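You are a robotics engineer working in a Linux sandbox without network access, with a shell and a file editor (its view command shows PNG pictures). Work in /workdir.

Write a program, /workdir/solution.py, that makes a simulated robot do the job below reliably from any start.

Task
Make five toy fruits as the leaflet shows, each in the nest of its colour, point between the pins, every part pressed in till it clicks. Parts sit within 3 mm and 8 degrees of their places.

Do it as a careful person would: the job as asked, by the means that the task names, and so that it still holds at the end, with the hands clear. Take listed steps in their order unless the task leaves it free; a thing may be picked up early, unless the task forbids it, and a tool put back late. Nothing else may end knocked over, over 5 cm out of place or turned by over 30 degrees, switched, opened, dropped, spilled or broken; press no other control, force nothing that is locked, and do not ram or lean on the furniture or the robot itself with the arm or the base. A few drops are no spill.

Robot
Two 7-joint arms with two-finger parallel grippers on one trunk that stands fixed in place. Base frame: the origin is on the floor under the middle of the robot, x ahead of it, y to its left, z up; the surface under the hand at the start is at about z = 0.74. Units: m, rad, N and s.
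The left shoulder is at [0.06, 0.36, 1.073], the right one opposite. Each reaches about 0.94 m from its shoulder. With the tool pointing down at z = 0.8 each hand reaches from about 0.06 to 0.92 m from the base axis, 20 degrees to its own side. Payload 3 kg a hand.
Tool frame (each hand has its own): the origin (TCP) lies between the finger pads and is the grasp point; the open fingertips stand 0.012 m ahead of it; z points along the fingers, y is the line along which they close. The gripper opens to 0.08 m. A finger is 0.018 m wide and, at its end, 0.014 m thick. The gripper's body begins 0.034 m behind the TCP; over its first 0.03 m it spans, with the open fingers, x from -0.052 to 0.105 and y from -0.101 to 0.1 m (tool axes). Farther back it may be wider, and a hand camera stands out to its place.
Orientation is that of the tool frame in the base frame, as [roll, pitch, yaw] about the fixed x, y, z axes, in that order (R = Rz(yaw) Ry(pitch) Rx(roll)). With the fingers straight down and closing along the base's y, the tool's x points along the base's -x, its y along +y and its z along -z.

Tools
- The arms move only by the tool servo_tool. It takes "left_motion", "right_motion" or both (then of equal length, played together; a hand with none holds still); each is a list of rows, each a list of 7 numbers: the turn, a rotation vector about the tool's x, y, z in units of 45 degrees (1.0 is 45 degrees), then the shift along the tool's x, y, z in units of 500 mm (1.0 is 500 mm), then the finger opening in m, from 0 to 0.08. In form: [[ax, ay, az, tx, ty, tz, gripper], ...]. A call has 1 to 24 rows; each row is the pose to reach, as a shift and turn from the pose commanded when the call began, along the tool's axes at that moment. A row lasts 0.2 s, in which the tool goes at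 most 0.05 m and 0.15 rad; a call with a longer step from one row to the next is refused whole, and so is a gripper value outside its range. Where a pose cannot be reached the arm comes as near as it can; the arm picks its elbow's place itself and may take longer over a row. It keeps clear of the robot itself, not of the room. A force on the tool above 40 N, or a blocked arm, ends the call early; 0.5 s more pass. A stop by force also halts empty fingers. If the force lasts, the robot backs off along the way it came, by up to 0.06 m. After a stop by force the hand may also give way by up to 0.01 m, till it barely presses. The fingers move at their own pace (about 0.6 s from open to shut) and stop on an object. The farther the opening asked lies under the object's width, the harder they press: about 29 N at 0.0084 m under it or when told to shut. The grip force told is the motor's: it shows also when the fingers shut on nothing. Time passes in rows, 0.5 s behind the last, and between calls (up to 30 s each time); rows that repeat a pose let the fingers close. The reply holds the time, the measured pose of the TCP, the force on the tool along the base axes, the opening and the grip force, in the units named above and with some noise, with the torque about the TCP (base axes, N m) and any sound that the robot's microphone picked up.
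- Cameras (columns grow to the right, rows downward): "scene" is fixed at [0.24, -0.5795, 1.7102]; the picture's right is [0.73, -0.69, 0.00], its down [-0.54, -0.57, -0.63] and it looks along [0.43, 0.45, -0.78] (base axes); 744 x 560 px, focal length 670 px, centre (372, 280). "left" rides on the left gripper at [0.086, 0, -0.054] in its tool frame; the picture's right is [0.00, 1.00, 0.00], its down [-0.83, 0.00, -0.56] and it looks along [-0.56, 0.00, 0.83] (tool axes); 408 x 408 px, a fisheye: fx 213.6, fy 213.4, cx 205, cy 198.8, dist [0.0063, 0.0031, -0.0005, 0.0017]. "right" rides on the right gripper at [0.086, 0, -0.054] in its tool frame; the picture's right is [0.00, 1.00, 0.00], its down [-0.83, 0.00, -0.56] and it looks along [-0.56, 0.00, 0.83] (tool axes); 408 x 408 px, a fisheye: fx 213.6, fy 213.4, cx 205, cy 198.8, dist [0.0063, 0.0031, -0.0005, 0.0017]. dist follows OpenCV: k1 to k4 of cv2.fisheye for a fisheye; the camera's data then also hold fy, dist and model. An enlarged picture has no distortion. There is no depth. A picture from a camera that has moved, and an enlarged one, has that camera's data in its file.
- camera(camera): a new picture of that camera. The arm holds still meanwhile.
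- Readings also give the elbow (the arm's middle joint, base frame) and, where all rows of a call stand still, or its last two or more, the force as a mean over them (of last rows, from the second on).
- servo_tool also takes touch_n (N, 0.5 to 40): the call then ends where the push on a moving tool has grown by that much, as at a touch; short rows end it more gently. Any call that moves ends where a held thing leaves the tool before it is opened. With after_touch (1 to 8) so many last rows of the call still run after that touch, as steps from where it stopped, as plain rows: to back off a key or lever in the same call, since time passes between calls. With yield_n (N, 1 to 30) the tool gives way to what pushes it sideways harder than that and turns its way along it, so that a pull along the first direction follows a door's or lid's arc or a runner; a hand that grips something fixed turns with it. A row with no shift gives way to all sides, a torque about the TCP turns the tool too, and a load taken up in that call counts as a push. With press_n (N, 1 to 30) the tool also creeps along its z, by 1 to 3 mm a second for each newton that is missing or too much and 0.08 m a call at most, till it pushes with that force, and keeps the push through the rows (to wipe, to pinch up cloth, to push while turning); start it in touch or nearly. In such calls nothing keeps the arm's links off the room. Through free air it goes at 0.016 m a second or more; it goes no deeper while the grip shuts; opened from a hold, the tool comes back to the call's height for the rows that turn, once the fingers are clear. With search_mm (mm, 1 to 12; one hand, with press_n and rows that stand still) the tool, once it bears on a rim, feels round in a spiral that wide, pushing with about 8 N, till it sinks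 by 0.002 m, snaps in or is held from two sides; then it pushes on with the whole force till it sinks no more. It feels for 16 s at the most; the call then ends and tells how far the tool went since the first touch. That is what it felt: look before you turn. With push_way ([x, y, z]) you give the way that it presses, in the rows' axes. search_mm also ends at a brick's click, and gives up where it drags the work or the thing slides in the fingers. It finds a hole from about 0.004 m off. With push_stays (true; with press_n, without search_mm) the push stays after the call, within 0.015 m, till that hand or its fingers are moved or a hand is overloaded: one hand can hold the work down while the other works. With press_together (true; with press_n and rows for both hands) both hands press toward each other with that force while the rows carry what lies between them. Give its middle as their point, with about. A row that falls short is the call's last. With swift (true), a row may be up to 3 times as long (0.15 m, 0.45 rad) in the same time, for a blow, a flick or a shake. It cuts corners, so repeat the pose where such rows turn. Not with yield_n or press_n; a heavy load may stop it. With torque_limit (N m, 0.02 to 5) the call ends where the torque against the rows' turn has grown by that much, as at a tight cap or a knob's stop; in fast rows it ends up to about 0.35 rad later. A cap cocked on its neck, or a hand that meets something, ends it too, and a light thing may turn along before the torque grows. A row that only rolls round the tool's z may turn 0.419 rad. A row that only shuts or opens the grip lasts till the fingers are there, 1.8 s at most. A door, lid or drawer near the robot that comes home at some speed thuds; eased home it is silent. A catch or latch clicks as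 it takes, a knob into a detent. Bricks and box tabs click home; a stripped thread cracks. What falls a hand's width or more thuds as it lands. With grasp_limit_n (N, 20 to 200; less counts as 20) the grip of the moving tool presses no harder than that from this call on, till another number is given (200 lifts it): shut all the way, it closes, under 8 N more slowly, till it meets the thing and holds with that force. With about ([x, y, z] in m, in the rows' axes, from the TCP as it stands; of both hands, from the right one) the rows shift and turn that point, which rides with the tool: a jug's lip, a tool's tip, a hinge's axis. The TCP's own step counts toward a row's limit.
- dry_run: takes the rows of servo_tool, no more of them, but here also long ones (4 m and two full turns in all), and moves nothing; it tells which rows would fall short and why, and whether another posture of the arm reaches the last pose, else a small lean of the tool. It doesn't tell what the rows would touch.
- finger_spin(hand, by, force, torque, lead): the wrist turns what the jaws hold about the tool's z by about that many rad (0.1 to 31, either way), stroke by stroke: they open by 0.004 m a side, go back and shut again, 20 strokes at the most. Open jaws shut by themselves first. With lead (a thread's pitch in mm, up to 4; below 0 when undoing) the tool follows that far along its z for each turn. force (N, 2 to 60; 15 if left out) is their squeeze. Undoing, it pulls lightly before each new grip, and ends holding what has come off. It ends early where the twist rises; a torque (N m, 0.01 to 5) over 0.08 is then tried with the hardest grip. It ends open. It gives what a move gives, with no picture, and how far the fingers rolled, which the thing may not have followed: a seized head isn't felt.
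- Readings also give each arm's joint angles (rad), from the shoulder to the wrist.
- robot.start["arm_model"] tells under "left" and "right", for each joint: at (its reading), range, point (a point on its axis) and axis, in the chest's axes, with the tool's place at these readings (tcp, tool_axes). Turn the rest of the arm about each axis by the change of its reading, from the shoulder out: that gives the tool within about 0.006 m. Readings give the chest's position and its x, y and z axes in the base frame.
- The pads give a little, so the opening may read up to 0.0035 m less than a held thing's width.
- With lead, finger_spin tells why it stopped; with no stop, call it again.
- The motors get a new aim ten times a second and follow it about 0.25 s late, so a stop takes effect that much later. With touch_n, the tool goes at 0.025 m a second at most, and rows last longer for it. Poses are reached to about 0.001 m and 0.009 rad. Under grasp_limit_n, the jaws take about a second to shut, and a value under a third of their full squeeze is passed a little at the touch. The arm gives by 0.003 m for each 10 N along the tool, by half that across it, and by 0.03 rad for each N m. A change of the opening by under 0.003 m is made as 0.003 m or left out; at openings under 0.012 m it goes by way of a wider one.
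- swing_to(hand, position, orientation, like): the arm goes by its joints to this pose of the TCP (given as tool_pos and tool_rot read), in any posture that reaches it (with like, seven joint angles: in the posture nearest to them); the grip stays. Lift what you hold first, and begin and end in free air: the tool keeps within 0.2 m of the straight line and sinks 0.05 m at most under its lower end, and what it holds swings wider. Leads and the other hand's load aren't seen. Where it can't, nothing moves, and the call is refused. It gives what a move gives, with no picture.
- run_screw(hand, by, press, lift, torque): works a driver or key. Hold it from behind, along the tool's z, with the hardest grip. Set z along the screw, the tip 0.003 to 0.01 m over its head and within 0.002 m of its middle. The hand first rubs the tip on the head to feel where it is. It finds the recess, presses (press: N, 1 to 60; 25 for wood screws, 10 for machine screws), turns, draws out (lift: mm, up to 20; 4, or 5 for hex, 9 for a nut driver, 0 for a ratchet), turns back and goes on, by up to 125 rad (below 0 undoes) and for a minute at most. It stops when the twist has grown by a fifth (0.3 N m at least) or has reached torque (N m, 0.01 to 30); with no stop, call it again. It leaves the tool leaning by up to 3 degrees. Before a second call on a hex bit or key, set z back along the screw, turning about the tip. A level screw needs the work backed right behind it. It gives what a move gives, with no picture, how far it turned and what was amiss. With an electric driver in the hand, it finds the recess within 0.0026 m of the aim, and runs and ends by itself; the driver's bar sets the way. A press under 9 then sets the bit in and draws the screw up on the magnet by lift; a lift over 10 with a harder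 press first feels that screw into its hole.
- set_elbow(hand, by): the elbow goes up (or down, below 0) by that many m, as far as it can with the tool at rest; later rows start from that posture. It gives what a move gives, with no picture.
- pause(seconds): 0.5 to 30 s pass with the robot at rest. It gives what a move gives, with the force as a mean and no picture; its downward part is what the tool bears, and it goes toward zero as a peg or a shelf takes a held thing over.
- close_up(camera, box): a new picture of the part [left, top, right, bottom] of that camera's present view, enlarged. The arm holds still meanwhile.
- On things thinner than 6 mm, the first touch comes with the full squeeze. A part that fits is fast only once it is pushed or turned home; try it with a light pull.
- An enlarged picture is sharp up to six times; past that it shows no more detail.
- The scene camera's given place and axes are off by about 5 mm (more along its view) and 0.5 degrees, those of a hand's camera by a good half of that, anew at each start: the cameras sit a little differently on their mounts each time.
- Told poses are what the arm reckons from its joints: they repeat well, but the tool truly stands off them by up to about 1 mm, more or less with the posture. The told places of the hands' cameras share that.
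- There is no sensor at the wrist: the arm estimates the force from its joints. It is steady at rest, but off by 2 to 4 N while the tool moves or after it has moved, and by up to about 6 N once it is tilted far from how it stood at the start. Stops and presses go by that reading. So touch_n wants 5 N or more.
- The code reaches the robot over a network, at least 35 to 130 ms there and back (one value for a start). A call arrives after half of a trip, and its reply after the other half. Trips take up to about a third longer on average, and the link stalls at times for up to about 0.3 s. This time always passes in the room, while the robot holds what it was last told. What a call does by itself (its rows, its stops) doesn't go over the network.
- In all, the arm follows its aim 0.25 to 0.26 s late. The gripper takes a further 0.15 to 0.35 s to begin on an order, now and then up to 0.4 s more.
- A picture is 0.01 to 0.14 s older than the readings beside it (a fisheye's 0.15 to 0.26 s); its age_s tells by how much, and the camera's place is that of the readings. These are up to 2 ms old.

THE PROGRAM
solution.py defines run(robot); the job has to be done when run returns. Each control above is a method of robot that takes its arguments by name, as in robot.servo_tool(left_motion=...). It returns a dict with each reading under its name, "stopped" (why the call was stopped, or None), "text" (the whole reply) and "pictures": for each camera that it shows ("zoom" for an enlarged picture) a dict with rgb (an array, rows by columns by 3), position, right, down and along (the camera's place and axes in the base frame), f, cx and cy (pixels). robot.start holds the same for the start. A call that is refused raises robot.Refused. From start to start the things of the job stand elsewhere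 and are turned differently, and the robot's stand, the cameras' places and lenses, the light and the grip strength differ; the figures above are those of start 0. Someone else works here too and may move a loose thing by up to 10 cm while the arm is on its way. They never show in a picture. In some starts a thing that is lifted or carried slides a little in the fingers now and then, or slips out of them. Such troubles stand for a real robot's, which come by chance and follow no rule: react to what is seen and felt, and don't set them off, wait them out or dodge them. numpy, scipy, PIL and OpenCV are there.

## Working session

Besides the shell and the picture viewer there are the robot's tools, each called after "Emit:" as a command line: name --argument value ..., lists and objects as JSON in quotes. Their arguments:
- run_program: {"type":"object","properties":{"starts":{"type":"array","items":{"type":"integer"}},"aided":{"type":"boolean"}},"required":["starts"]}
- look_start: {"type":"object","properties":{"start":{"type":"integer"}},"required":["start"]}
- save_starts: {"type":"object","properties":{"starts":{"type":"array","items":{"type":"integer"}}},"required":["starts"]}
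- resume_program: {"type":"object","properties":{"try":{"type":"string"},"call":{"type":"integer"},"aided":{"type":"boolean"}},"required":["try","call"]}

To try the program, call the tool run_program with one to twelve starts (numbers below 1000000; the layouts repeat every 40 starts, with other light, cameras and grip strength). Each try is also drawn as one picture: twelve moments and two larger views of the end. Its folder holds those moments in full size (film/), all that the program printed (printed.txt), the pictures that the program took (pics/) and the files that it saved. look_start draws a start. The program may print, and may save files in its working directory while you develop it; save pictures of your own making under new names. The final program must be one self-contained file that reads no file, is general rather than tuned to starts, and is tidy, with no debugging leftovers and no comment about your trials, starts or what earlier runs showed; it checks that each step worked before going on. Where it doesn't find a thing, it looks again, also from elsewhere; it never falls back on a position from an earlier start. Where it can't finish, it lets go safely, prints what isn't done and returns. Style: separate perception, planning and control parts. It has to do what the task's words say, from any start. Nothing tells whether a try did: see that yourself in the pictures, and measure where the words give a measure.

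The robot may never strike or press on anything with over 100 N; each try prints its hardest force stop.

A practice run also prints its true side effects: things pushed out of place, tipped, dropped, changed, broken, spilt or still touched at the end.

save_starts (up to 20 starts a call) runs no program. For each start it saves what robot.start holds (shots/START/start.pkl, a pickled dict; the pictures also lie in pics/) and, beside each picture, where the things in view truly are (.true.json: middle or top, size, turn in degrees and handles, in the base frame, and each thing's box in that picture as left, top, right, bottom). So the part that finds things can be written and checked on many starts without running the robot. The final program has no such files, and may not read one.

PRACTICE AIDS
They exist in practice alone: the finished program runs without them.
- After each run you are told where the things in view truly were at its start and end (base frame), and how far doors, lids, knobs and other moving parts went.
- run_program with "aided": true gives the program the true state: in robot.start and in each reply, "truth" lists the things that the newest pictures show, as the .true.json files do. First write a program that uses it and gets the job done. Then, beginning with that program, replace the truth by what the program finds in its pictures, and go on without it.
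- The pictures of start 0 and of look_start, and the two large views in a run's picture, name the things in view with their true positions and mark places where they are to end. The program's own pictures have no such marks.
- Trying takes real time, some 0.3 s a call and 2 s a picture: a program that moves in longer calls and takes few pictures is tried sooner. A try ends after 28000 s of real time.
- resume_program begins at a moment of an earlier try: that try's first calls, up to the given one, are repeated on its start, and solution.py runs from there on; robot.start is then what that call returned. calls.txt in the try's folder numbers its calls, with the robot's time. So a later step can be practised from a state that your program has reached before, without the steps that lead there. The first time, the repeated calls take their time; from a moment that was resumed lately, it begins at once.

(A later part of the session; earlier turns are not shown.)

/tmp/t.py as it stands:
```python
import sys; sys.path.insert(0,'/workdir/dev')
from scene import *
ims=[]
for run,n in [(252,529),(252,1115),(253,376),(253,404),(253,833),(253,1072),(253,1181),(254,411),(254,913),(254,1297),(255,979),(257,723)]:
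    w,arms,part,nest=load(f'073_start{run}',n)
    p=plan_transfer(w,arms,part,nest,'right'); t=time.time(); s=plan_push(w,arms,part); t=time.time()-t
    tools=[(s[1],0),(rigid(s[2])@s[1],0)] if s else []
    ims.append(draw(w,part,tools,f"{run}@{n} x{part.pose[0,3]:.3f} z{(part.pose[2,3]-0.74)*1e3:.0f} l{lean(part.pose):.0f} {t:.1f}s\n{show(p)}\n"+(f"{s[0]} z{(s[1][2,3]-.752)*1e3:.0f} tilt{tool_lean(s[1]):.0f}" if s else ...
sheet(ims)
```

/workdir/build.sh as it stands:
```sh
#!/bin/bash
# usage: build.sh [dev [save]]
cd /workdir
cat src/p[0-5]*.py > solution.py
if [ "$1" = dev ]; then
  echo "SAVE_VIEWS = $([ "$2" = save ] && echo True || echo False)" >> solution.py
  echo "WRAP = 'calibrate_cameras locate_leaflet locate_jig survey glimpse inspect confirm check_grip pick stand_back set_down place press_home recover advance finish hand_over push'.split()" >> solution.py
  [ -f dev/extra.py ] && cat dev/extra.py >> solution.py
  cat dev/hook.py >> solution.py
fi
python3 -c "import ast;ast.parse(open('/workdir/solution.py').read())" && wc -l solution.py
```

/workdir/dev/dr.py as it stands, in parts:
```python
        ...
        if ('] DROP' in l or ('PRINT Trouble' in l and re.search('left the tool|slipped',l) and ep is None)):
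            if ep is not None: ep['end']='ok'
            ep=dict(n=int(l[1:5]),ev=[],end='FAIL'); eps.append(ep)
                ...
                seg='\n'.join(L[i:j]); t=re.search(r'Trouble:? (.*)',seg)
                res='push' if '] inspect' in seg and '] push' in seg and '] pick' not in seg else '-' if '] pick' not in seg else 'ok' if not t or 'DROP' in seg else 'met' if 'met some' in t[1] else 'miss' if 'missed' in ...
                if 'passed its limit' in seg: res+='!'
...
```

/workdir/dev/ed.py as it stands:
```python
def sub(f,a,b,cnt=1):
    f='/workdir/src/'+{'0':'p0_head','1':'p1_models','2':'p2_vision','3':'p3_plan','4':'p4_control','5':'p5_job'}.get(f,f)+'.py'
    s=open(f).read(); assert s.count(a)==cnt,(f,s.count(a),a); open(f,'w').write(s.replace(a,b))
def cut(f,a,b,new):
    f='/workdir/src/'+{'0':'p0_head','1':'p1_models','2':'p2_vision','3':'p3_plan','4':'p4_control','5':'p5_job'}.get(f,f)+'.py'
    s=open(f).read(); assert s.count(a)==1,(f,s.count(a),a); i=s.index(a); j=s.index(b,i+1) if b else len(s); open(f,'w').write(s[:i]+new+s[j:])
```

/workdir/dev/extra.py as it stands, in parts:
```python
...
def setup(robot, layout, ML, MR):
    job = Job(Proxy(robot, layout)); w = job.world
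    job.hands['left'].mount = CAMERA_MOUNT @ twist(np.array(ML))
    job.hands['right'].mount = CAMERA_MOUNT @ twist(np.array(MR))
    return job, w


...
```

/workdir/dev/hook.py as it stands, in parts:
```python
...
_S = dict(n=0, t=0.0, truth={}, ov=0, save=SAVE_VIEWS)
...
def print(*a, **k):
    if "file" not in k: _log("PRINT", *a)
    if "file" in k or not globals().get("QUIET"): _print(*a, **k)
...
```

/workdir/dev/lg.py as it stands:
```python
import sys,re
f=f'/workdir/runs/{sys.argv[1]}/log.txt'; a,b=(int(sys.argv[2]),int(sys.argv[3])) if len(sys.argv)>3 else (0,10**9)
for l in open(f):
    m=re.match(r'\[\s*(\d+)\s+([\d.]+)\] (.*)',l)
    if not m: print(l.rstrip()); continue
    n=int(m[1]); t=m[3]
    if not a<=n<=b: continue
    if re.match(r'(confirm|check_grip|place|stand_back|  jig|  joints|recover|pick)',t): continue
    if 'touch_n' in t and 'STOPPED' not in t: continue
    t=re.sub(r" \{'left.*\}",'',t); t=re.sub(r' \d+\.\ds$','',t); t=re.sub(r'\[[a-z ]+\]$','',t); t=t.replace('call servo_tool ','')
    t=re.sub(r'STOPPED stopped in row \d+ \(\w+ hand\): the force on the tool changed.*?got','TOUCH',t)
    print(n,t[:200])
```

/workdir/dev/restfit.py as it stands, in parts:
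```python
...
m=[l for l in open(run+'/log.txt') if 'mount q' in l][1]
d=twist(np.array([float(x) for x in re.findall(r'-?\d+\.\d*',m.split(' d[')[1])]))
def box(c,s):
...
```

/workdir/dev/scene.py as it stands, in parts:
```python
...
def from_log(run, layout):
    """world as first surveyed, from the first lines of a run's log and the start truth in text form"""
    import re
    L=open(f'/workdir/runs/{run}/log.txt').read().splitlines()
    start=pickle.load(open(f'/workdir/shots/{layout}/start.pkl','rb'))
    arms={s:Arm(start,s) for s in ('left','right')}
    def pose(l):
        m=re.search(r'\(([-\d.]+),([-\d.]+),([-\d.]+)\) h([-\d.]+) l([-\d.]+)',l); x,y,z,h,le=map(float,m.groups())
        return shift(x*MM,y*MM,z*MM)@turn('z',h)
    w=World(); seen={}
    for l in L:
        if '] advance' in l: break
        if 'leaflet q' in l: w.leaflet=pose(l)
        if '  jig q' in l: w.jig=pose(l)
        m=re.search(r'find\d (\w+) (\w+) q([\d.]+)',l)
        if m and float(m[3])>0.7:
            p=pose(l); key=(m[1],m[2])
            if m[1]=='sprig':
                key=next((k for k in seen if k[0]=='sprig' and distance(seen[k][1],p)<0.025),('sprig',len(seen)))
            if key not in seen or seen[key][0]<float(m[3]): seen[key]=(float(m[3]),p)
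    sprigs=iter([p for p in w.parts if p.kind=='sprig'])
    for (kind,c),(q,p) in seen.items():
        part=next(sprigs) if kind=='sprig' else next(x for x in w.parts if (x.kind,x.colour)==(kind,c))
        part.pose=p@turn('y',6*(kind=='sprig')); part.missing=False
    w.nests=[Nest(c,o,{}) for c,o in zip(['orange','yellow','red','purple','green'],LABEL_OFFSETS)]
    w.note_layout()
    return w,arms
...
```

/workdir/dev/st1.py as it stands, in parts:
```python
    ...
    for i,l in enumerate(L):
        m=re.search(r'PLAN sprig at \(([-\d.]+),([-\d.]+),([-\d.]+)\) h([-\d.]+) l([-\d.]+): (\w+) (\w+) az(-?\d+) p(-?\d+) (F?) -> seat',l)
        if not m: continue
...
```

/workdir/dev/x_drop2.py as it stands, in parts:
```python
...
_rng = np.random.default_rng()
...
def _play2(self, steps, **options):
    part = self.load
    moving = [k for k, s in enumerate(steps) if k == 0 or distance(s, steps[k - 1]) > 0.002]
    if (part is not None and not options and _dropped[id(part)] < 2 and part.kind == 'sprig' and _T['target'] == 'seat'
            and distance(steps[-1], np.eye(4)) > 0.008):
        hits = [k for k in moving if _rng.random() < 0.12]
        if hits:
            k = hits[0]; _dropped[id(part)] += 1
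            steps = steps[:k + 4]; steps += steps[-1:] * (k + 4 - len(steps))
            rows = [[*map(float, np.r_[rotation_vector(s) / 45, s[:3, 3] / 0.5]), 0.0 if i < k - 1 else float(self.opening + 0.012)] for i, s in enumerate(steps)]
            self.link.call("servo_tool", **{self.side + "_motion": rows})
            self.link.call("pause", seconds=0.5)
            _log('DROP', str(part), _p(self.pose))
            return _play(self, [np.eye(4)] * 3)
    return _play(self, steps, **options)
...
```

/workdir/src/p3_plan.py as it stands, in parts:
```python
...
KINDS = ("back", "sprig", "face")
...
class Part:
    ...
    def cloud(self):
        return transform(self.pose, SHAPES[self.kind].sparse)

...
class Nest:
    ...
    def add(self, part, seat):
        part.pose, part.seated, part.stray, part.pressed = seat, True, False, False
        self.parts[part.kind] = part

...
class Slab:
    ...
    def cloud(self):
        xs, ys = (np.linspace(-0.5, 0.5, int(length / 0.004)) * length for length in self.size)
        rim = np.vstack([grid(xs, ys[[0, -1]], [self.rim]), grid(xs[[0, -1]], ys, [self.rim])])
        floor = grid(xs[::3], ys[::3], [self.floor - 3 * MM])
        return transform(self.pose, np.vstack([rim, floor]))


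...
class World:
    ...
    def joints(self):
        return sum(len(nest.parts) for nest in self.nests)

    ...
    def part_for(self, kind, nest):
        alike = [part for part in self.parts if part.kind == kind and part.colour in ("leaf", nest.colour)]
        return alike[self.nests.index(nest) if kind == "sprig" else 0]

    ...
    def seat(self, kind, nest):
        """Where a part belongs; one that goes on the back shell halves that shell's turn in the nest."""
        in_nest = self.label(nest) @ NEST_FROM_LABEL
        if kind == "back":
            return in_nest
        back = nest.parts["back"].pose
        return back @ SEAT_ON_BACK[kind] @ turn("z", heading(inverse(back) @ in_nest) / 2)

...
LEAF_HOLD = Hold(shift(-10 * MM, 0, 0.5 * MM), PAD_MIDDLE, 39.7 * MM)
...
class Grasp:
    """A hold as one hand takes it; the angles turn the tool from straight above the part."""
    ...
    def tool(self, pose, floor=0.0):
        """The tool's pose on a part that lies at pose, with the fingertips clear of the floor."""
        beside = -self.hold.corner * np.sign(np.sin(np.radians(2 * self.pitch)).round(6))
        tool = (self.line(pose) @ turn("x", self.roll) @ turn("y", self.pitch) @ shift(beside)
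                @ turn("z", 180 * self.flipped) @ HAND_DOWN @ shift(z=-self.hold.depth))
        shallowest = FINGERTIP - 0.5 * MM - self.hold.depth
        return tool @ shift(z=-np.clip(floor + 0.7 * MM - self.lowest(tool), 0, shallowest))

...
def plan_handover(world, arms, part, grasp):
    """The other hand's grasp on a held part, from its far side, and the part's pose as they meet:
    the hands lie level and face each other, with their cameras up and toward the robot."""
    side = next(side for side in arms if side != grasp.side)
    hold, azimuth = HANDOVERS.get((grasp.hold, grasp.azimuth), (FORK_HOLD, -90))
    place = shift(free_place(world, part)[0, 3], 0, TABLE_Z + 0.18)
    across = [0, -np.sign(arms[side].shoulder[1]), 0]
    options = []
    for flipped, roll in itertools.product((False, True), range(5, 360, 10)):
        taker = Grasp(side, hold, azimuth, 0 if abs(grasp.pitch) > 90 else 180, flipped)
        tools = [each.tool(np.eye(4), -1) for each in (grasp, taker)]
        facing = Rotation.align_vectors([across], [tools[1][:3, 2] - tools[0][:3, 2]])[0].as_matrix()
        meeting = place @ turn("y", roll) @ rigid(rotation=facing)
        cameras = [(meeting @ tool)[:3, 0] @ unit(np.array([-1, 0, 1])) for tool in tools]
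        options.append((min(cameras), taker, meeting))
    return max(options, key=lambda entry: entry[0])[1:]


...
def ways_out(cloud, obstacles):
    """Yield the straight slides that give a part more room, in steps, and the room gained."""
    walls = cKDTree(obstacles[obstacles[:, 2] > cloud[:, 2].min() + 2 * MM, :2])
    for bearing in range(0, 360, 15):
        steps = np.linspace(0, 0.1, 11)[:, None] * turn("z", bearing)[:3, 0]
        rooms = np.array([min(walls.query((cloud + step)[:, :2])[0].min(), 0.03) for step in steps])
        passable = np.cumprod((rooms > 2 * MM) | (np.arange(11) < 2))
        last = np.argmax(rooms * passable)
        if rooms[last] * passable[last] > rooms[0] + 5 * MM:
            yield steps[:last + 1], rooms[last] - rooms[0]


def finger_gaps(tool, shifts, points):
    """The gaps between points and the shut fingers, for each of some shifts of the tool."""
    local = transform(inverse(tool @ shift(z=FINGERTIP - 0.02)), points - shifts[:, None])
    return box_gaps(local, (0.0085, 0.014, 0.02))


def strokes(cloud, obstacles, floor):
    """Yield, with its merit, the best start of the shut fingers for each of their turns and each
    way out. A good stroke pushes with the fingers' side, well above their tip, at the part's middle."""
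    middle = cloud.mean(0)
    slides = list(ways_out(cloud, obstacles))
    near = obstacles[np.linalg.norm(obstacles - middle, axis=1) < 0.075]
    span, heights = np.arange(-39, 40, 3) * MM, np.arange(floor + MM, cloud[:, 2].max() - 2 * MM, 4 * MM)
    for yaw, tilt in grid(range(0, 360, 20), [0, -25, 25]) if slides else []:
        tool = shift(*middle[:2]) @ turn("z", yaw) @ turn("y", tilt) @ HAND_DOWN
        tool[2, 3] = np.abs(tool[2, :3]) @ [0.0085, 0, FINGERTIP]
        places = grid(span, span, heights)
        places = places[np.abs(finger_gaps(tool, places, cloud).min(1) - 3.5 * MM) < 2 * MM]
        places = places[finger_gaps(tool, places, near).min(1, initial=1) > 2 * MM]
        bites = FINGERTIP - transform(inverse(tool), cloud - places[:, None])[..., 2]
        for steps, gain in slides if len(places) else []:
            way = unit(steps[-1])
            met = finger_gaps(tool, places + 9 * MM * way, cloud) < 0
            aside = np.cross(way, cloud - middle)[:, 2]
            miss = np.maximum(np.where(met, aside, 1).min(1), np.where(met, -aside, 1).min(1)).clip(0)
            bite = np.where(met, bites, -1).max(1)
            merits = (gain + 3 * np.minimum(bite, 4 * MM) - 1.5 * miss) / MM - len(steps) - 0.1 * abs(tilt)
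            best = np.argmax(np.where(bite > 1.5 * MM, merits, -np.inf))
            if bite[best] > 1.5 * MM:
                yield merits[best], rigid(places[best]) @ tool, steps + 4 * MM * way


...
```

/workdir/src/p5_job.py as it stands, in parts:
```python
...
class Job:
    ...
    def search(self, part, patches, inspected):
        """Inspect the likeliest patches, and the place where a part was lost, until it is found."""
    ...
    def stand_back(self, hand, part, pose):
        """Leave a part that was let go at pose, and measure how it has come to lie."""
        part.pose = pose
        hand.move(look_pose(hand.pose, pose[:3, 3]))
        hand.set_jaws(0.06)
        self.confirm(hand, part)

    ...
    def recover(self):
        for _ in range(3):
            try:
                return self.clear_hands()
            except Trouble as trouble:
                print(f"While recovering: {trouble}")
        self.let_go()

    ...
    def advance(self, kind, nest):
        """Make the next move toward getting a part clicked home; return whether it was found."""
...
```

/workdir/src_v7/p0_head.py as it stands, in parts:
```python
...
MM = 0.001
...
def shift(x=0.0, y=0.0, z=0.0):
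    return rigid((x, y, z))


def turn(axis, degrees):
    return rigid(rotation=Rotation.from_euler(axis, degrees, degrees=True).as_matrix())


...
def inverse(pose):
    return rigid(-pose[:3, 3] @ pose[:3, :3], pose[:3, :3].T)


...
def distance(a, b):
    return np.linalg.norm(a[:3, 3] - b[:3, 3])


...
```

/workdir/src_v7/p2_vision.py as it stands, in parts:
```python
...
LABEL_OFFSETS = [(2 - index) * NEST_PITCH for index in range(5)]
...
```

View /tmp/m.png

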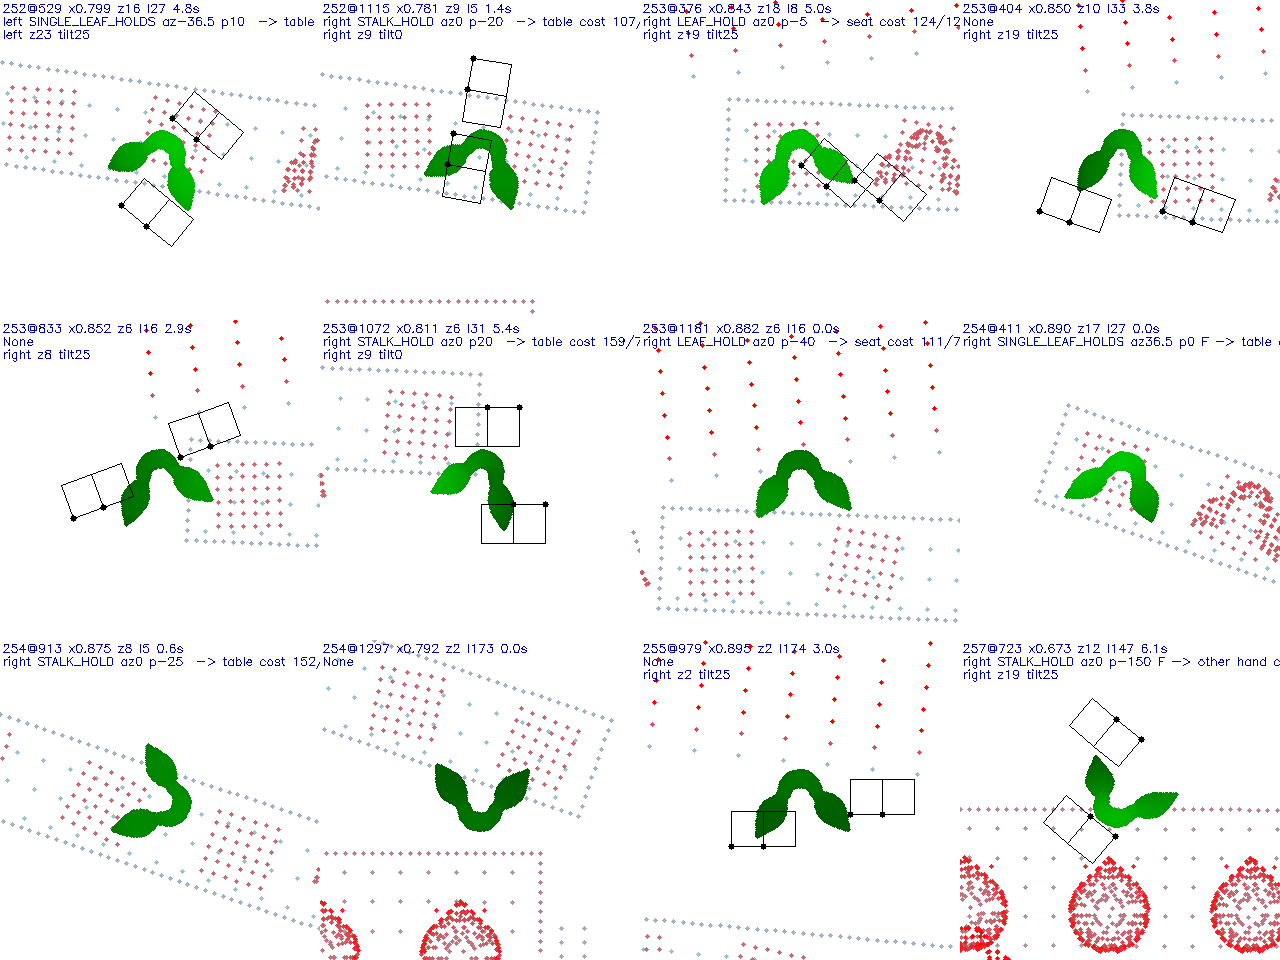

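```bash
cd /workdir; cat > dev/e13.py <<'E'
from ed import *
cut('3','    for bearing in range(0, 360, 15):\n        steps = np.linspace','def finger_gaps','''    for bearing in range(0, 360, 15):
        steps = np.linspace(0, 0.2, 21)[:, None] * turn("z", bearing)[:3, 0]
        rooms = walls.query((cloud + steps[:, None])[..., :2])[0].min(1).clip(0, 0.03)
        # The part may graze a wall as long as its middle keeps away.
        lane = walls.query((cloud.mean(0) + steps)[:, :2])[0]
        passable = np.cumprod(lane > np.minimum(0.012, np.maximum.accumulate(lane) - 4 * MM))
        last = np.argmax(rooms * passable - 0.7 * MM * np.arange(len(steps)))
        if rooms[last] > rooms[0] + 5 * MM:
            yield steps[:last + 1], rooms[last] - rooms[0]


''')
E
cd dev && python3 e13.py && cd .. && ./build.sh; python3 /tmp/t.py
```

```text
1943 solution.py
```

View /tmp/m.png

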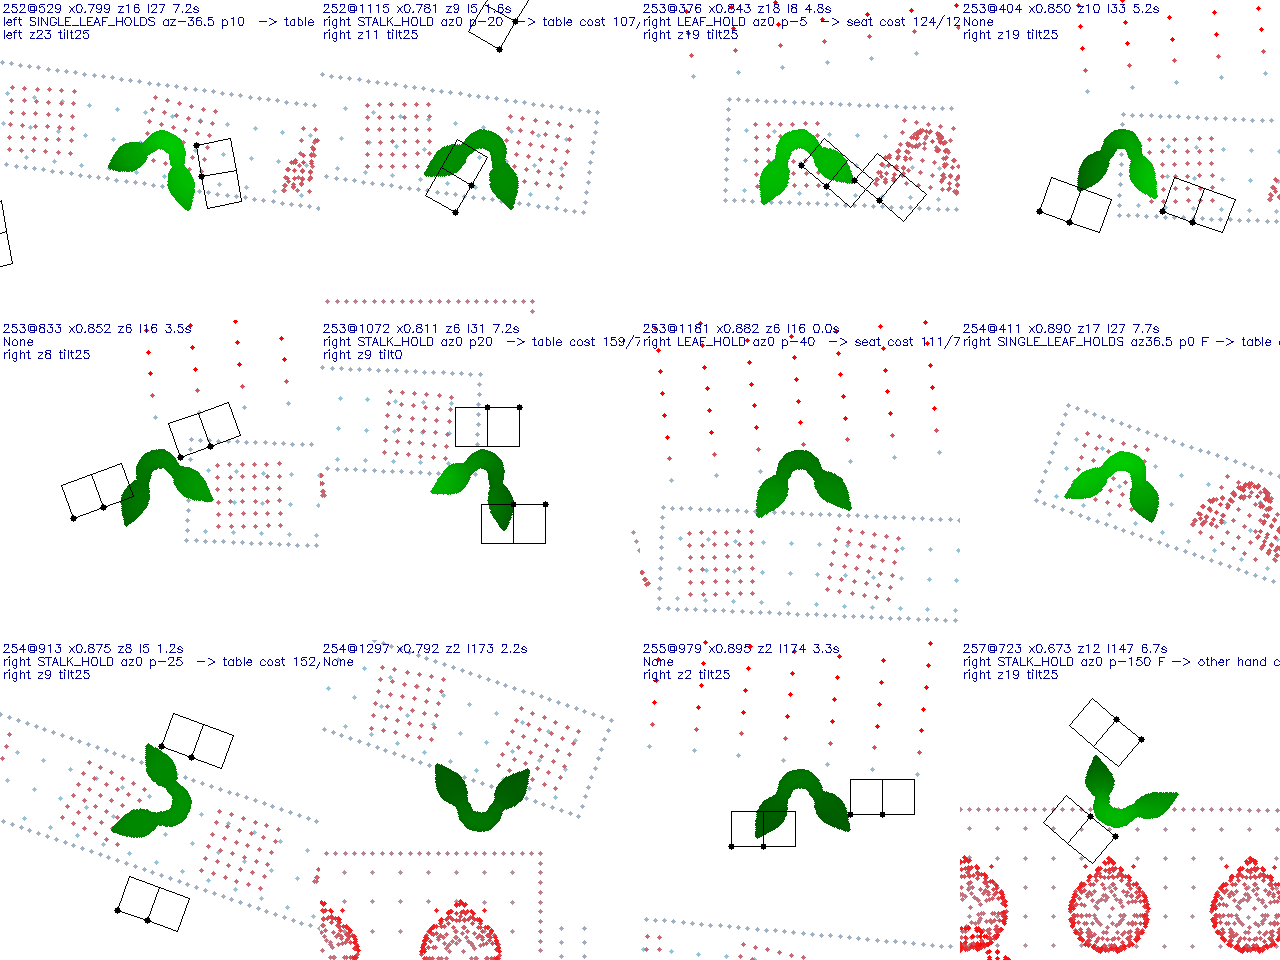

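```bash
cd /workdir; cat > dev/e14.py <<'E'
from ed import *
sub('3','''            merits = (gain + 3 * np.minimum(bite, 4 * MM) - 1.5 * miss) / MM - len(steps) - 0.1 * abs(tilt)
''','''            merits = (gain + 3 * np.minimum(bite, 4 * MM) - 1.5 * miss - 0.15 * steps[-1, 0]) / MM
            merits -= len(steps) + 0.1 * abs(tilt)
''')
E
cd dev && python3 e14.py && cd .. && python3 - <<'E'
s=open('/workdir/dev/x_drop2.py').read()
s=s.replace("_dropped[id(part)] < 2","_dropped[id(part)] < 1")
s=s.replace("hits = [k for k in moving if _rng.random() < 0.12]","hits = [k for k in moving if _rng.random() < distance(steps[k], steps[k - 1] if k else np.eye(4)) / (0.5 if _S.get('why') == 'pick' else 0.13)]")
open('/workdir/dev/x_drop3.py','w').write(s)
s=open('/workdir/dev/dr.py').read()
s=s.replace("res='push' if '] inspect' in seg and '] push' in seg and '] pick' not in seg","res='push' if re.search('STROKE [lr]',seg)")
s=s.replace(".* cost (\\d+))',l)",".* cost (\\d+))',l)")
s=s.replace("if ep is not None: ep['end']='ok'","if ep is not None: ep['end']='??'")
open('/workdir/dev/dr.py','w').write(s)
E
cp dev/x_drop3.py dev/extra.py; ./build.sh dev
```

```text
2105 solution.py
```

Emit:
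run_program --starts '[284,285,286,287,288,289]' --aided true

```text
start 284: the program ran to its end; ended at 1670 s after 990 calls; force stops 0; side effects: none; picture: runs/075_start284/film.png
truly, at the start (base frame, m): orange back shell middle [0.645, 0.177, 0.752], turned -78.0 degrees; dark leaf sprig middle [0.783, -0.041, 0.758], turned -88.0 degrees; orange face shell middle [0.621, -0.379, 0.768], turned -134.0 degrees; yellow back shell middle [0.747, 0.086, 0.752], turned -118.0 degrees; dark leaf sprig middle [0.782, -0.101, 0.758], turned -99.0 degrees; yellow face shell middle [0.668, -0.43, 0.768], turned -79.0 degrees; red back shell middle [0.636, 0.117, 0.752], turned -33.0 degrees; dark leaf sprig middle [0.78, -0.164, 0.758], turned -90.0 degrees; red face shell middle [0.564, -0.35, 0.768], turned -104.0 degrees; purple back shell middle [0.75, 0.151, 0.752], turned 57.0 degrees; dark leaf sprig middle [0.778, -0.227, 0.758], turned -84.0 degrees; purple face shell middle [0.547, -0.416, 0.768], turned -164.0 degrees; green back shell middle [0.694, 0.129, 0.752], turned -163.0 degrees; dark leaf sprig middle [0.776, -0.288, 0.758], turned -95.0 degrees; green face shell middle [0.607, -0.441, 0.768], turned -99.0 degrees; sprig rest middle [0.78, -0.164, 0.748], turned -92.0 degrees
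truly, at the end (base frame, m): orange back shell middle [0.678, -0.01, 0.762], turned -93.0 degrees; dark leaf sprig middle [0.655, -0.009, 0.771], turned -94.0 degrees; orange face shell middle [0.621, -0.379, 0.768], turned -134.0 degrees; yellow back shell middle [0.678, -0.072, 0.762], turned -93.0 degrees; dark leaf sprig middle [0.655, -0.071, 0.771], turned -92.0 degrees; yellow face shell middle [0.668, -0.43, 0.768], turned -79.0 degrees; red back shell middle [0.678, -0.134, 0.762], turned -87.0 degrees; dark leaf sprig middle [0.655, -0.135, 0.771], turned -89.0 degrees; red face shell middle [0.564, -0.35, 0.768], turned -104.0 degrees; purple back shell middle [0.678, -0.196, 0.762], turned -89.0 degrees; dark leaf sprig middle [0.655, -0.197, 0.771], turned -89.0 degrees; purple face shell middle [0.547, -0.416, 0.768], turned -164.0 degrees; green back shell middle [0.678, -0.258, 0.762], turned -91.0 degrees; dark leaf sprig middle [0.655, -0.258, 0.771], turned -88.0 degrees; green face shell middle [0.607, -0.441, 0.768], turned -99.0 degrees; peg board middle [0.605, -0.404, 0.756], turned -114.0 degrees
calls 990 time 1670.3 elbow -0.5029 879

start 285: the program ran to its end; ended at 1186 s after 795 calls; force stops 0; side effects: none; picture: runs/075_start285/film.png
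truly, at the start (base frame, m): orange back shell middle [0.515, 0.119, 0.752], turned -35.0 degrees; dark leaf sprig middle [0.788, -0.04, 0.758], turned -75.0 degrees; orange face shell middle [0.733, -0.411, 0.768], turned -94.0 degrees; yellow back shell middle [0.652, 0.122, 0.752], turned -75.0 degrees; dark leaf sprig middle [0.8, -0.099, 0.758], turned -86.0 degrees; yellow face shell middle [0.802, -0.42, 0.768], turned -39.0 degrees; red back shell middle [0.549, 0.069, 0.752], turned 10.0 degrees; dark leaf sprig middle [0.813, -0.161, 0.758], turned -77.0 degrees; red face shell middle [0.671, -0.426, 0.768], turned -64.0 degrees; purple back shell middle [0.609, 0.171, 0.752], turned 100.0 degrees; dark leaf sprig middle [0.825, -0.223, 0.758], turned -71.0 degrees; purple face shell middle [0.7, -0.487, 0.768], turned -124.0 degrees; green back shell middle [0.584, 0.117, 0.752], turned -120.0 degrees; dark leaf sprig middle [0.837, -0.282, 0.758], turned -81.0 degrees; green face shell middle [0.762, -0.468, 0.768], turned -59.0 degrees; small steel tray middle [0.579, 0.118, 0.747], turned 30.0 degrees
truly, at the end (base frame, m): orange back shell middle [0.678, -0.01, 0.762], turned -90.0 degrees; dark leaf sprig middle [0.655, -0.01, 0.771], turned -91.0 degrees; orange face shell middle [0.733, -0.411, 0.768], turned -94.0 degrees; yellow back shell middle [0.678, -0.072, 0.762], turned -91.0 degrees; dark leaf sprig middle [0.655, -0.072, 0.771], turned -90.0 degrees; yellow face shell middle [0.802, -0.42, 0.768], turned -39.0 degrees; red back shell middle [0.678, -0.134, 0.762], turned -90.0 degrees; dark leaf sprig middle [0.655, -0.134, 0.771], turned -90.0 degrees; red face shell middle [0.671, -0.426, 0.768], turned -64.0 degrees; purple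 back shell middle [0.678, -0.196, 0.762], turned -87.0 degrees; dark leaf sprig middle [0.655, -0.197, 0.771], turned -86.0 degrees; purple face shell middle [0.7, -0.487, 0.768], turned -124.0 degrees; green back shell middle [0.678, -0.258, 0.762], turned -91.0 degrees; dark leaf sprig middle [0.655, -0.258, 0.771], turned -90.0 degrees; green face shell middle [0.762, -0.468, 0.768], turned -59.0 degrees; peg board middle [0.737, -0.441, 0.756], turned -74.0 degrees
calls 795 time 1185.7 elbow -0.5311 663

start 286: the program ran to its end; ended at 1327 s after 810 calls; force stops 0; side effects: none; picture: runs/075_start286/film.png
truly, at the start (base frame, m): orange back shell middle [0.555, 0.185, 0.752], turned -36.0 degrees; dark leaf sprig middle [0.729, -0.034, 0.758], turned -84.0 degrees; orange face shell middle [0.698, -0.387, 0.768], turned -123.0 degrees; yellow back shell middle [0.692, 0.186, 0.752], turned -76.0 degrees; dark leaf sprig middle [0.731, -0.094, 0.758], turned -95.0 degrees; yellow face shell middle [0.755, -0.427, 0.768], turned -68.0 degrees; red back shell middle [0.588, 0.134, 0.752], turned 9.0 degrees; dark leaf sprig middle [0.734, -0.158, 0.758], turned -86.0 degrees; red face shell middle [0.637, -0.369, 0.768], turned -93.0 degrees; purple back shell middle [0.65, 0.236, 0.752], turned 99.0 degrees; dark leaf sprig middle [0.736, -0.22, 0.758], turned -80.0 degrees; purple face shell middle [0.633, -0.437, 0.768], turned -153.0 degrees; green back shell middle [0.623, 0.182, 0.752], turned -121.0 degrees; dark leaf sprig middle [0.738, -0.281, 0.758], turned -91.0 degrees; green face shell middle [0.697, -0.45, 0.768], turned -88.0 degrees; sprig rest middle [0.734, -0.157, 0.748], turned -88.0 degrees
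truly, at the end (base frame, m): orange back shell middle [0.628, -0.01, 0.762], turned -90.0 degrees; dark leaf sprig middle [0.605, -0.01, 0.771], turned -92.0 degrees; orange face shell middle [0.698, -0.387, 0.768], turned -123.0 degrees; yellow back shell middle [0.628, -0.072, 0.762], turned -90.0 degrees; dark leaf sprig middle [0.605, -0.072, 0.771], turned -90.0 degrees; yellow face shell middle [0.755, -0.427, 0.768], turned -68.0 degrees; red back shell middle [0.628, -0.134, 0.762], turned -89.0 degrees; dark leaf sprig middle [0.605, -0.134, 0.771], turned -91.0 degrees; red face shell middle [0.637, -0.369, 0.768], turned -93.0 degrees; purple back shell middle [0.628, -0.196, 0.762], turned -90.0 degrees; dark leaf sprig middle [0.605, -0.196, 0.771], turned -90.0 degrees; purple face shell middle [0.633, -0.437, 0.768], turned -153.0 degrees; green back shell middle [0.628, -0.258, 0.762], turned -90.0 degrees; dark leaf sprig middle [0.605, -0.258, 0.771], turned -89.0 degrees; green face shell middle [0.697, -0.45, 0.768], turned -88.0 degrees; peg board middle [0.687, -0.414, 0.756], turned -103.0 degrees
calls 810 time 1327.4 elbow -0.4861 513

start 287: the program ran to its end; ended at 1494 s after 974 calls; force stops 0; side effects: none; picture: runs/075_start287/film.png
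truly, at the start (base frame, m): orange back shell middle [0.506, 0.132, 0.752], turned -79.0 degrees; dark leaf sprig middle [0.779, -0.048, 0.758], turned -93.0 degrees; orange face shell middle [0.632, -0.484, 0.768], turned -130.0 degrees; yellow back shell middle [0.607, 0.039, 0.752], turned -119.0 degrees; dark leaf sprig middle [0.771, -0.108, 0.758], turned -104.0 degrees; yellow face shell middle [0.683, -0.531, 0.768], turned -75.0 degrees; red back shell middle [0.496, 0.072, 0.752], turned -34.0 degrees; dark leaf sprig middle [0.763, -0.171, 0.758], turned -95.0 degrees; red face shell middle [0.573, -0.459, 0.768], turned -100.0 degrees; purple back shell middle [0.611, 0.104, 0.752], turned 56.0 degrees; dark leaf sprig middle [0.755, -0.233, 0.758], turned -89.0 degrees; purple face shell middle [0.561, -0.526, 0.768], turned -160.0 degrees; green back shell middle [0.554, 0.083, 0.752], turned -164.0 degrees; dark leaf sprig middle [0.747, -0.293, 0.758], turned -100.0 degrees; green face shell middle [0.622, -0.546, 0.768], turned -95.0 degrees; sprig rest middle [0.763, -0.17, 0.748], turned -97.0 degrees
truly, at the end (base frame, m): orange back shell middle [0.628, -0.11, 0.762], turned -89.0 degrees; dark leaf sprig middle [0.605, -0.11, 0.771], turned -93.0 degrees; orange face shell middle [0.632, -0.484, 0.768], turned -130.0 degrees; yellow back shell middle [0.628, -0.172, 0.762], turned -90.0 degrees; dark leaf sprig middle [0.605, -0.172, 0.771], turned -91.0 degrees; yellow face shell middle [0.683, -0.531, 0.768], turned -75.0 degrees; red back shell middle [0.628, -0.234, 0.762], turned -88.0 degrees; dark leaf sprig middle [0.605, -0.235, 0.771], turned -89.0 degrees; red face shell middle [0.573, -0.459, 0.768], turned -100.0 degrees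; purple back shell middle [0.628, -0.296, 0.762], turned -87.0 degrees; dark leaf sprig middle [0.605, -0.297, 0.771], turned -88.0 degrees; purple face shell middle [0.561, -0.526, 0.768], turned -160.0 degrees; green back shell middle [0.628, -0.358, 0.762], turned -90.0 degrees; dark leaf sprig middle [0.605, -0.358, 0.771], turned -88.0 degrees; green face shell middle [0.622, -0.546, 0.768], turned -95.0 degrees; peg board middle [0.618, -0.509, 0.756], turned -110.0 degrees
solution.py:1750: UserWarning: Gimbal lock detected. Setting third angle to zero since it is not possible to uniquely determine all angles.
  self.travel(taker, taking.tool(meeting) @ shift(z=-0.07))
calls 974 time 1494.4 elbow -0.4354 848

start 288: the program ran to its end; ended at 825 s after 563 calls; force stops 0; side effects: none; picture: runs/075_start288/film.png
truly, at the start (base frame, m): orange back shell middle [0.578, 0.181, 0.752], turned -52.0 degrees; dark leaf sprig middle [0.747, -0.056, 0.758], turned -86.0 degrees; orange face shell middle [0.655, -0.436, 0.768], turned -122.0 degrees; yellow back shell middle [0.71, 0.144, 0.752], turned -92.0 degrees; dark leaf sprig middle [0.748, -0.116, 0.758], turned -97.0 degrees; yellow face shell middle [0.711, -0.476, 0.768], turned -67.0 degrees; red back shell middle [0.596, 0.123, 0.752], turned -7.0 degrees; dark leaf sprig middle [0.748, -0.18, 0.758], turned -88.0 degrees; red face shell middle [0.593, -0.419, 0.768], turned -92.0 degrees; purple back shell middle [0.684, 0.203, 0.752], turned 83.0 degrees; dark leaf sprig middle [0.749, -0.243, 0.758], turned -82.0 degrees; purple face shell middle [0.589, -0.487, 0.768], turned -152.0 degrees; green back shell middle [0.643, 0.159, 0.752], turned -137.0 degrees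; dark leaf sprig middle [0.749, -0.303, 0.758], turned -93.0 degrees; green face shell middle [0.653, -0.499, 0.768], turned -87.0 degrees; sprig rest middle [0.748, -0.179, 0.748], turned -90.0 degrees
truly, at the end (base frame, m): orange back shell middle [0.628, -0.01, 0.762], turned -86.0 degrees; dark leaf sprig middle [0.605, -0.011, 0.771], turned -86.0 degrees; orange face shell middle [0.655, -0.436, 0.768], turned -122.0 degrees; yellow back shell middle [0.628, -0.072, 0.762], turned -90.0 degrees; dark leaf sprig middle [0.605, -0.072, 0.771], turned -89.0 degrees; yellow face shell middle [0.711, -0.476, 0.768], turned -67.0 degrees; red back shell middle [0.628, -0.134, 0.762], turned -88.0 degrees; dark leaf sprig middle [0.605, -0.135, 0.771], turned -87.0 degrees; red face shell middle [0.593, -0.419, 0.768], turned -92.0 degrees; purple back shell middle [0.628, -0.196, 0.762], turned -90.0 degrees; dark leaf sprig middle [0.605, -0.196, 0.771], turned -89.0 degrees; purple face shell middle [0.589, -0.487, 0.768], turned -152.0 degrees; green back shell middle [0.628, -0.258, 0.762], turned -88.0 degrees; dark leaf sprig middle [0.605, -0.259, 0.771], turned -88.0 degrees; green face shell middle [0.653, -0.499, 0.768], turned -87.0 degrees; peg board middle [0.644, -0.463, 0.756], turned -102.0 degrees
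calls 563 time 825.2 elbow -0.4521 202

start 289: the program ran to its end; ended at 1782 s after 1085 calls; force stops 0; side effects: none; picture: runs/075_start289/film.png
truly, at the start (base frame, m): orange back shell middle [0.587, 0.171, 0.752], turned -32.0 degrees; dark leaf sprig middle [0.864, -0.053, 0.758], turned -86.0 degrees; orange face shell middle [0.706, -0.389, 0.768], turned -106.0 degrees; yellow back shell middle [0.724, 0.182, 0.752], turned -72.0 degrees; dark leaf sprig middle [0.864, -0.113, 0.758], turned -97.0 degrees; yellow face shell middle [0.771, -0.412, 0.768], turned -51.0 degrees; red back shell middle [0.624, 0.123, 0.752], turned 13.0 degrees; dark leaf sprig middle [0.864, -0.176, 0.758], turned -88.0 degrees; red face shell middle [0.642, -0.39, 0.768], turned -76.0 degrees; purple back shell middle [0.679, 0.228, 0.752], turned 103.0 degrees; dark leaf sprig middle [0.864, -0.239, 0.758], turned -82.0 degrees; purple face shell middle [0.658, -0.456, 0.768], turned -136.0 degrees; green back shell middle [0.656, 0.173, 0.752], turned -117.0 degrees; dark leaf sprig middle [0.864, -0.3, 0.758], turned -93.0 degrees; green face shell middle [0.723, -0.45, 0.768], turned -71.0 degrees; small steel tray middle [0.651, 0.173, 0.747], turned 33.0 degrees
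truly, at the end (base frame, m): orange back shell middle [0.728, -0.01, 0.762], turned -92.0 degrees; dark leaf sprig middle [0.705, -0.01, 0.771], turned -91.0 degrees; orange face shell middle [0.706, -0.389, 0.768], turned -106.0 degrees; yellow back shell middle [0.728, -0.072, 0.762], turned -91.0 degrees; dark leaf sprig middle [0.705, -0.072, 0.771], turned -91.0 degrees; yellow face shell middle [0.771, -0.412, 0.768], turned -51.0 degrees; red back shell middle [0.728, -0.134, 0.762], turned -90.0 degrees; dark leaf sprig middle [0.705, -0.134, 0.771], turned -90.0 degrees; red face shell middle [0.642, -0.39, 0.768], turned -76.0 degrees; purple back shell middle [0.728, -0.196, 0.762], turned -90.0 degrees; dark leaf sprig middle [0.705, -0.196, 0.771], turned -90.0 degrees; purple face shell middle [0.658, -0.456, 0.768], turned -136.0 degrees; green back shell middle [0.728, -0.258, 0.762], turned -91.0 degrees; dark leaf sprig middle [0.705, -0.258, 0.771], turned -92.0 degrees; green face shell middle [0.723, -0.45, 0.768], turned -71.0 degrees; peg board middle [0.703, -0.418, 0.756], turned -86.0 degrees
calls 1085 time 1781.7 elbow -0.4549 412
```

```bash
cd /workdir; python3 dev/dr.py 075 1 12 | cut -c1-420; grep -h "Trouble\|While" runs/075*/log.txt | cut -d']' -f2 | sort | uniq -c
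```

```text
start284 386 ok 1 423:z18/l6 LEAF10>s(11) ok
start284 470 ok 8 508:z18/l10 LEAF20>s(135) push | 529:z18/l10 LEAF20>s(135) ok | 566:z26/l72 EDGE50>t(77) miss | 577:z26/l72 EDGE50>t(105) miss | 591:z26/l72 EDGE50>t(155) miss | 603:z26/l73 FLAT95>t(192) push | 622:z14/l173 STAL150>o(142) ok | 665:z3/l6 EDGE-10>s(38) ok
start284 916 ok 1 954:z2/l6 EDGE-10>s(31) ok
start285 278 ok 1 318:z18/l6 LEAF0>s(64) ok
start285 370 ok 1 410:z18/l7 LEAF5>s(13) ok
start285 458 ok 1 496:z19/l6 LEAF5>s(13) ok
start285 544 ok 1 582:z2/l6 EDGE-10>s(53) ok
start285 628 ok 3 662:z2/l174 STAL150>o(153) - | 711:z2/l173 STAL-150>o(149) ok | 756:z3/l6 EDGE-10>s(36) ok
start286 323 ok 1 363:z19/l7 LEAF0>s(44) ok
start286 412 ok 5 447:z4/l171 EXTR175>t(316) push | 469:z2/l173 None>(None) push | 489:z2/l174 STAL-150>o(203) push | 511:z2/l174 STAL-150>o(153) ok | 557:z3/l5 EDGE-10>s(24) ok
start286 604 ok 2 641:z4/l174 STAL150>o(163) ok | 687:z3/l5 EDGE-10>s(24) ok
start286 738 ok 1 773:z3/l6 EDGE-10>s(37) ok
start287 399 ok 1 439:z18/l6 LEAF5>s(17) ok
start287 488 ok 1 527:z18/l7 LEAF0>s(48) ok
start287 576 ok 1 615:z18/l6 LEAF0>s(43) ok
start287 665 ok 4 702:z17/l27 EXTR10>t(157) push | 722:z8/l6 EXTR-5>t(111) push | 743:z8/l19 EXTR15>t(66) ok | 761:z3/l5 EDGE-10>s(35) ok
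start287 806 ok 3 842:z7/l29 STAL-25>t(74) ok | 871:z3/l6 EDGE-10>s(32) ok | 940:z3/l6 EDGE-10>s(28) ok
start288 375 ok 1 414:z19/l6 LEAF0>s(43) ok
start288 460 ok 1 497:z19/l6 LEAF10>s(25) ok
start289 390 ok 5 429:z2/l174 None>(None) push | 453:z2/l173 STAL150>o(203) push | 476:z2/l173 STAL-155>o(196) push | 494:z2/l173 STAL150>o(159) ok | 540:z2/l6 EDGE-10>s(29) ok
start289 623 ok 1 664:z18/l6 LEAF-35>s(115) ok
start289 714 ok 4 752:z18/l54 EDGE40>t(135) push | 772:z3/l6 EDGE0>s(74) push | 789:z2/l6 EXTR0>t(70) ok | 807:z3/l5 EDGE-10>s(25) ok
start289 854 ok 1 892:z3/l6 EDGE-5>s(47) ok
start289 937 ok 2 1015:z31/l55 LEAF-25>s(54) shift | 1050:z2/l5 EDGE-10>s(29) ok
{'ok': 24, 'moves': 51}
('EDGE_HOLD', 'seat', 'up') {'ok': 14}
('EDGE_HOLD', 'table', 'up') {'miss': 3}
('EXTRA', 'table', 'up') {'ok': 2}
('LEAF_HOLD', 'seat', 'up') {'ok': 12, 'shift': 1}
('STALK_HOLD', 'other', 'down') {'ok': 5}
('STALK_HOLD', 'table', 'up') {'ok': 1}
      1  PRINT Trouble: neither hand can take the sprig
      3  PRINT Trouble: the fingers missed the sprig
      1  PRINT Trouble: the green back shell has shifted in the fingers
      1  PRINT Trouble: the sprig has shifted in the fingers
     24  PRINT Trouble: the sprig slipped out of the fingers
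```

```bash
cd /workdir; cat dev/x_stuck.py | head -60; python3 dev/lg.py 067_start135 495 560 | grep -v "find1" | cut -c1-200
```

```text
# ---- experiment helpers (dev only) ----
import pickle
class Proxy:
    def __init__(self, robot, number):
        self._r = robot
        self.start = dict(pickle.load(open(f'/workdir/shots/{number}/start.pkl', 'rb')))
        self.start.update({k: v for k, v in robot.start.items() if k not in ('pictures',)})
        if 'left_tool_pos' not in robot.start:
            self.start.update({k: v for k, v in robot.pause(seconds=0.5).items() if k != 'pictures'})
    def __getattr__(self, name):
        return getattr(self._r, name)
def snap(hand, name, point=None, radius=0.035):
    v = hand.look(transform(hand.pose, np.array([0, 0, 0.008])) if point is None else point, radius)
    im = np.clip(255 * (v.image / 255) ** 0.7, 0, 255).astype(np.uint8)
    cv2.putText(im, f'{name} {hand.opening*1e3:.1f}', (2, 30), 0, 0.6, (255, 0, 0), 2)
    cv2.imwrite(f's{_S["n"]:04d}.jpg', im[..., ::-1])
    return v
VERBOSE = False
def run(robot):
    job = Job(Proxy(robot, 11)); w = job.world
    job.hands['left'].mount = CAMERA_MOUNT @ twist(np.array([-0.1, -1.4, 1.3, 0, 0, 0.1]))
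    job.hands['right'].mount = CAMERA_MOUNT @ twist(np.array([-3.3, -1.9, 2.3, -0.1, -0.1, -0.1]))
    w.jig = shift(0.6304, -0.084, 0.7525)
    w.nests = [Nest(c, o, {}) for c, o in zip(['orange', 'yellow', 'red', 'purple', 'green'], LABEL_OFFSETS)]
    for i, nest in enumerate(w.nests):
        for kind in KINDS[:3 if i == 0 else 1 if i == 4 else 2]:
            p = w.part_for(kind, nest); p.missing = False; nest.add(p, w.seat(kind, nest))
    job.link.clicks = w.joints()
    nest = w.nests[4]
    part = w.part_for('sprig', nest); part.missing = False
    hand = job.hands['right']; job.active = 'right'
    hand.grasp = Grasp('right', LEAF_HOLD, 0, PITCH, False); seat = w.seat('sprig', nest)
    hand.grip = inverse(hand.grasp.tool(seat)) @ seat @ shift(z=-2.5 * MM)
    job.stand_back(hand, part, seat)
    for _ in range(6):
        if part.seated: break
        try: job.advance('sprig', nest)
        except Trouble as t:
            print(t); job.recover()
    job.finish()
PITCH = 0
499   grip d[-9.6 -0.4  1.7] r[ -0. 170.  -0.] 0.0385
501   seat purple q0.97 (674.3,-245.9,769.8) h-0.0 l0.0 -> (674.7,-245.7,769.6) h1.9 l0.1 
502   slide d[ 0.2  0.2 -0.3] r[ 0.  0. -0.] 0.0385
514 advance sprig purple
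516 hand_over right
520    swing [0.113, 0.264, -0.154, 2.332, 1.422, 1.726, -0.953] [0.2219, -0.3537, 1.357]
520    call swing_to {'hand': 'right', 'position': [0.5, -0.1620054, 1.0], 'orientation': [1.5565474034605717, -0.08502024113623885, -2.9660634943086315], 'like': [0, 0.3, 0, 2.3, 1.7, 1.5, -0.8]}  []
522    swing [-0.145, 0.173, 0.126, 2.454, 1.543, 1.562, 0.602] [0.195, 0.3691, 1.3701]
522    call swing_to {'hand': 'left', 'position': [0.5, 0.1619946, 1.0], 'orientation': [1.5707963267948954, -1.4835298641951802, 1.3322676295501878e-15], 'like': [0, 0.3, 0, 2.3, 1.7, 1.5, -0.8]}  []
524   slide d[-2.  -1.6  0.2] r[ 9.1  6.3 -9.5] 0.0377
536    swing [0.04, -0.108, 0.379, 2.382, 0.058, 0.862, 0.379] [0.101, -0.3279, 1.3949]
536    call swing_to {'hand': 'right', 'position': [0.5, -0.1620054, 1.0], 'orientation': [3.141592653589793, 2.220446049250313e-16, 3.141592653589793], 'like': [0, 0, 0, 2, 0, 1, 0]}  [] [0.1, 2.5, 1
537 set_down left
540    swing [0.133, -0.106, 0.29, 2.386, 0.037, 0.857, 0.396] [0.1009, 0.331, 1.3961]
540    call swing_to {'hand': 'left', 'position': [0.5, 0.1619946, 1.0], 'orientation': [3.141592653589793, 2.220446049250313e-16, 3.141592653589793], 'like': [0, 0, 0, 2, 0, 1, 0]}  [] [-0.5, -0.8, 1
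542    {'touch_n': 6} TOUCH [] [0.6, 0.7, 0.3] [0.5304, 0.0155, 0.752] 0.016
546 inspect sprig 
557 survey 
557 glimpse   
```

```bash
cd /workdir; sed -i 's/for flipped, roll in itertools.product((False, True), range(5, 360, 10)):/for flipped, roll in itertools.product((False, True), range(2, 360, 10)):/' src/p3_plan.py
cat > dev/mk_stuck.py <<'E'
"""mk_stuck.py RUN CALL : harness that resumes right after a sprig was let go on its seat"""
import sys,re
run,call=sys.argv[1],int(sys.argv[2])
L=open(f'/workdir/runs/{run}/log.txt').read().splitlines()
M=[[float(x) for x in re.findall(r'-?\d+\.\d*',l.split(' d[')[1])] for l in L if 'mount q' in l][:2]
B=[l for l in L if re.match(r'\[ *\d+',l) and int(l[1:5])<=call]
jig=re.search(r'\(([-\d.]+),([-\d.]+),([-\d.]+)\) h([-\d.]+)',[l for l in B if '  jig q' in l][-1]).groups()
colour=[l for l in B if '] advance sprig' in l][-1].split()[-1]
side,pitch=re.search(r': (\w+) \w+ az\S+ p(-?\d+)',[l for l in B if 'PLAN sprig' in l][-1]).groups()
print(M,jig,colour,side,pitch)
open('/workdir/dev/extra.py','w').write(open('/workdir/dev/x_head.py').read()+f'''
def run(robot):
    job, w = setup(robot, {int(run.split('start')[1])%40}, {M[0]}, {M[1]})
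    w.jig = shift(*np.array([{jig[0]}, {jig[1]}, {jig[2]}]) * MM) @ turn('z', {jig[3]})
    names = ['orange', 'yellow', 'red', 'purple', 'green']; k = names.index('{colour}')
    w.nests = [Nest(c, o, {{}}) for c, o in zip(names, LABEL_OFFSETS)]
    for i, nest in enumerate(w.nests):
        for kind in KINDS[:(i == 0) if k == 0 else 3 if i == 0 else 2 if i < k else 1]:
            p = w.part_for(kind, nest); p.missing = False; nest.add(p, w.seat(kind, nest))
    job.link.clicks = w.joints()
    nest = w.nests[k]
    part = w.part_for('sprig', nest); part.missing = False
    hand = job.hands['{side}']; job.active = '{side}'
    hand.grasp = Grasp('{side}', LEAF_HOLD, 0, {pitch}, False); seat = w.seat('sprig', nest)
    hand.grip = inverse(hand.grasp.tool(seat)) @ seat
    job.stand_back(hand, part, seat)
    for _ in range(8):
        if part.seated: break
        try: job.advance('sprig', nest)
        except Trouble as t:
            print(t); job.recover()
    print('seated', part.seated)
''')
E
python3 dev/mk_stuck.py 067_start135 514; ./build.sh dev; for r in 048_start47 048_start51; do python3 dev/lg.py $r | grep -n -B12 -m1 "survey" | tail -1; done; python3 dev/lg.py 048_start47 425 445 | cut -c1-150;  python3 dev/lg.py 048_start51 515 535 | cut -c1-150
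```

```text
[[-3.2, -1.0, 2.6, -0.1, -0.1, -0.2], [0.7, 2.4, -1.2, 0.0, 0.1, 0.1]] ('629.4', '-183.9', '751.8', '-0.0') purple right 10
2123 solution.py
7:26 survey 
7:26 survey 
426   seat green q0.97 (623.5,-358.5,769.6) h-0.1 l0.0 -> (623.9,-358.3,769.9) h-1.5 l0.1 
427   find1 sprig leaf q0.82 (637.1,-358.3,821.4) h-0.2 l0.5 
427   find1 sprig leaf q0.89 (636.7,-358.3,821.6) h-0.2 l1.0 
427   slide d[-1.2  0.  -0.9] r[ 0.5  0.4 -0. ] 0.0383
440   find1 sprig leaf q0.00 (603.9,-357.7,770.8) h-0.8 l0.1 
441 hand_over right
515   seat green q0.98 (675.2,-208.5,770.7) h0.4 l0.0 -> (675.0,-208.4,770.8) h0.3 l0.1 
516   find1 sprig leaf q0.34 (684.9,-207.9,822.4) h-0.0 l0.1 
516   find1 sprig leaf q0.89 (684.0,-208.2,822.8) h-0.7 l4.9 
516   slide d[-1.1 -0.4 -0.9] r[-0.1  5.1 -0.7] 0.0374
528   find1 sprig leaf q0.00 (655.0,-208.5,771.8) h0.1 l0.1 
529 hand_over rightTraceback (most recent call last):
  File "/workdir/dev/lg.py", line 12, in <module>
    print(n,t[:200])
    ~~~~~^^^^^^^^^^^
BrokenPipeError: [Errno 32] Broken pipe
```

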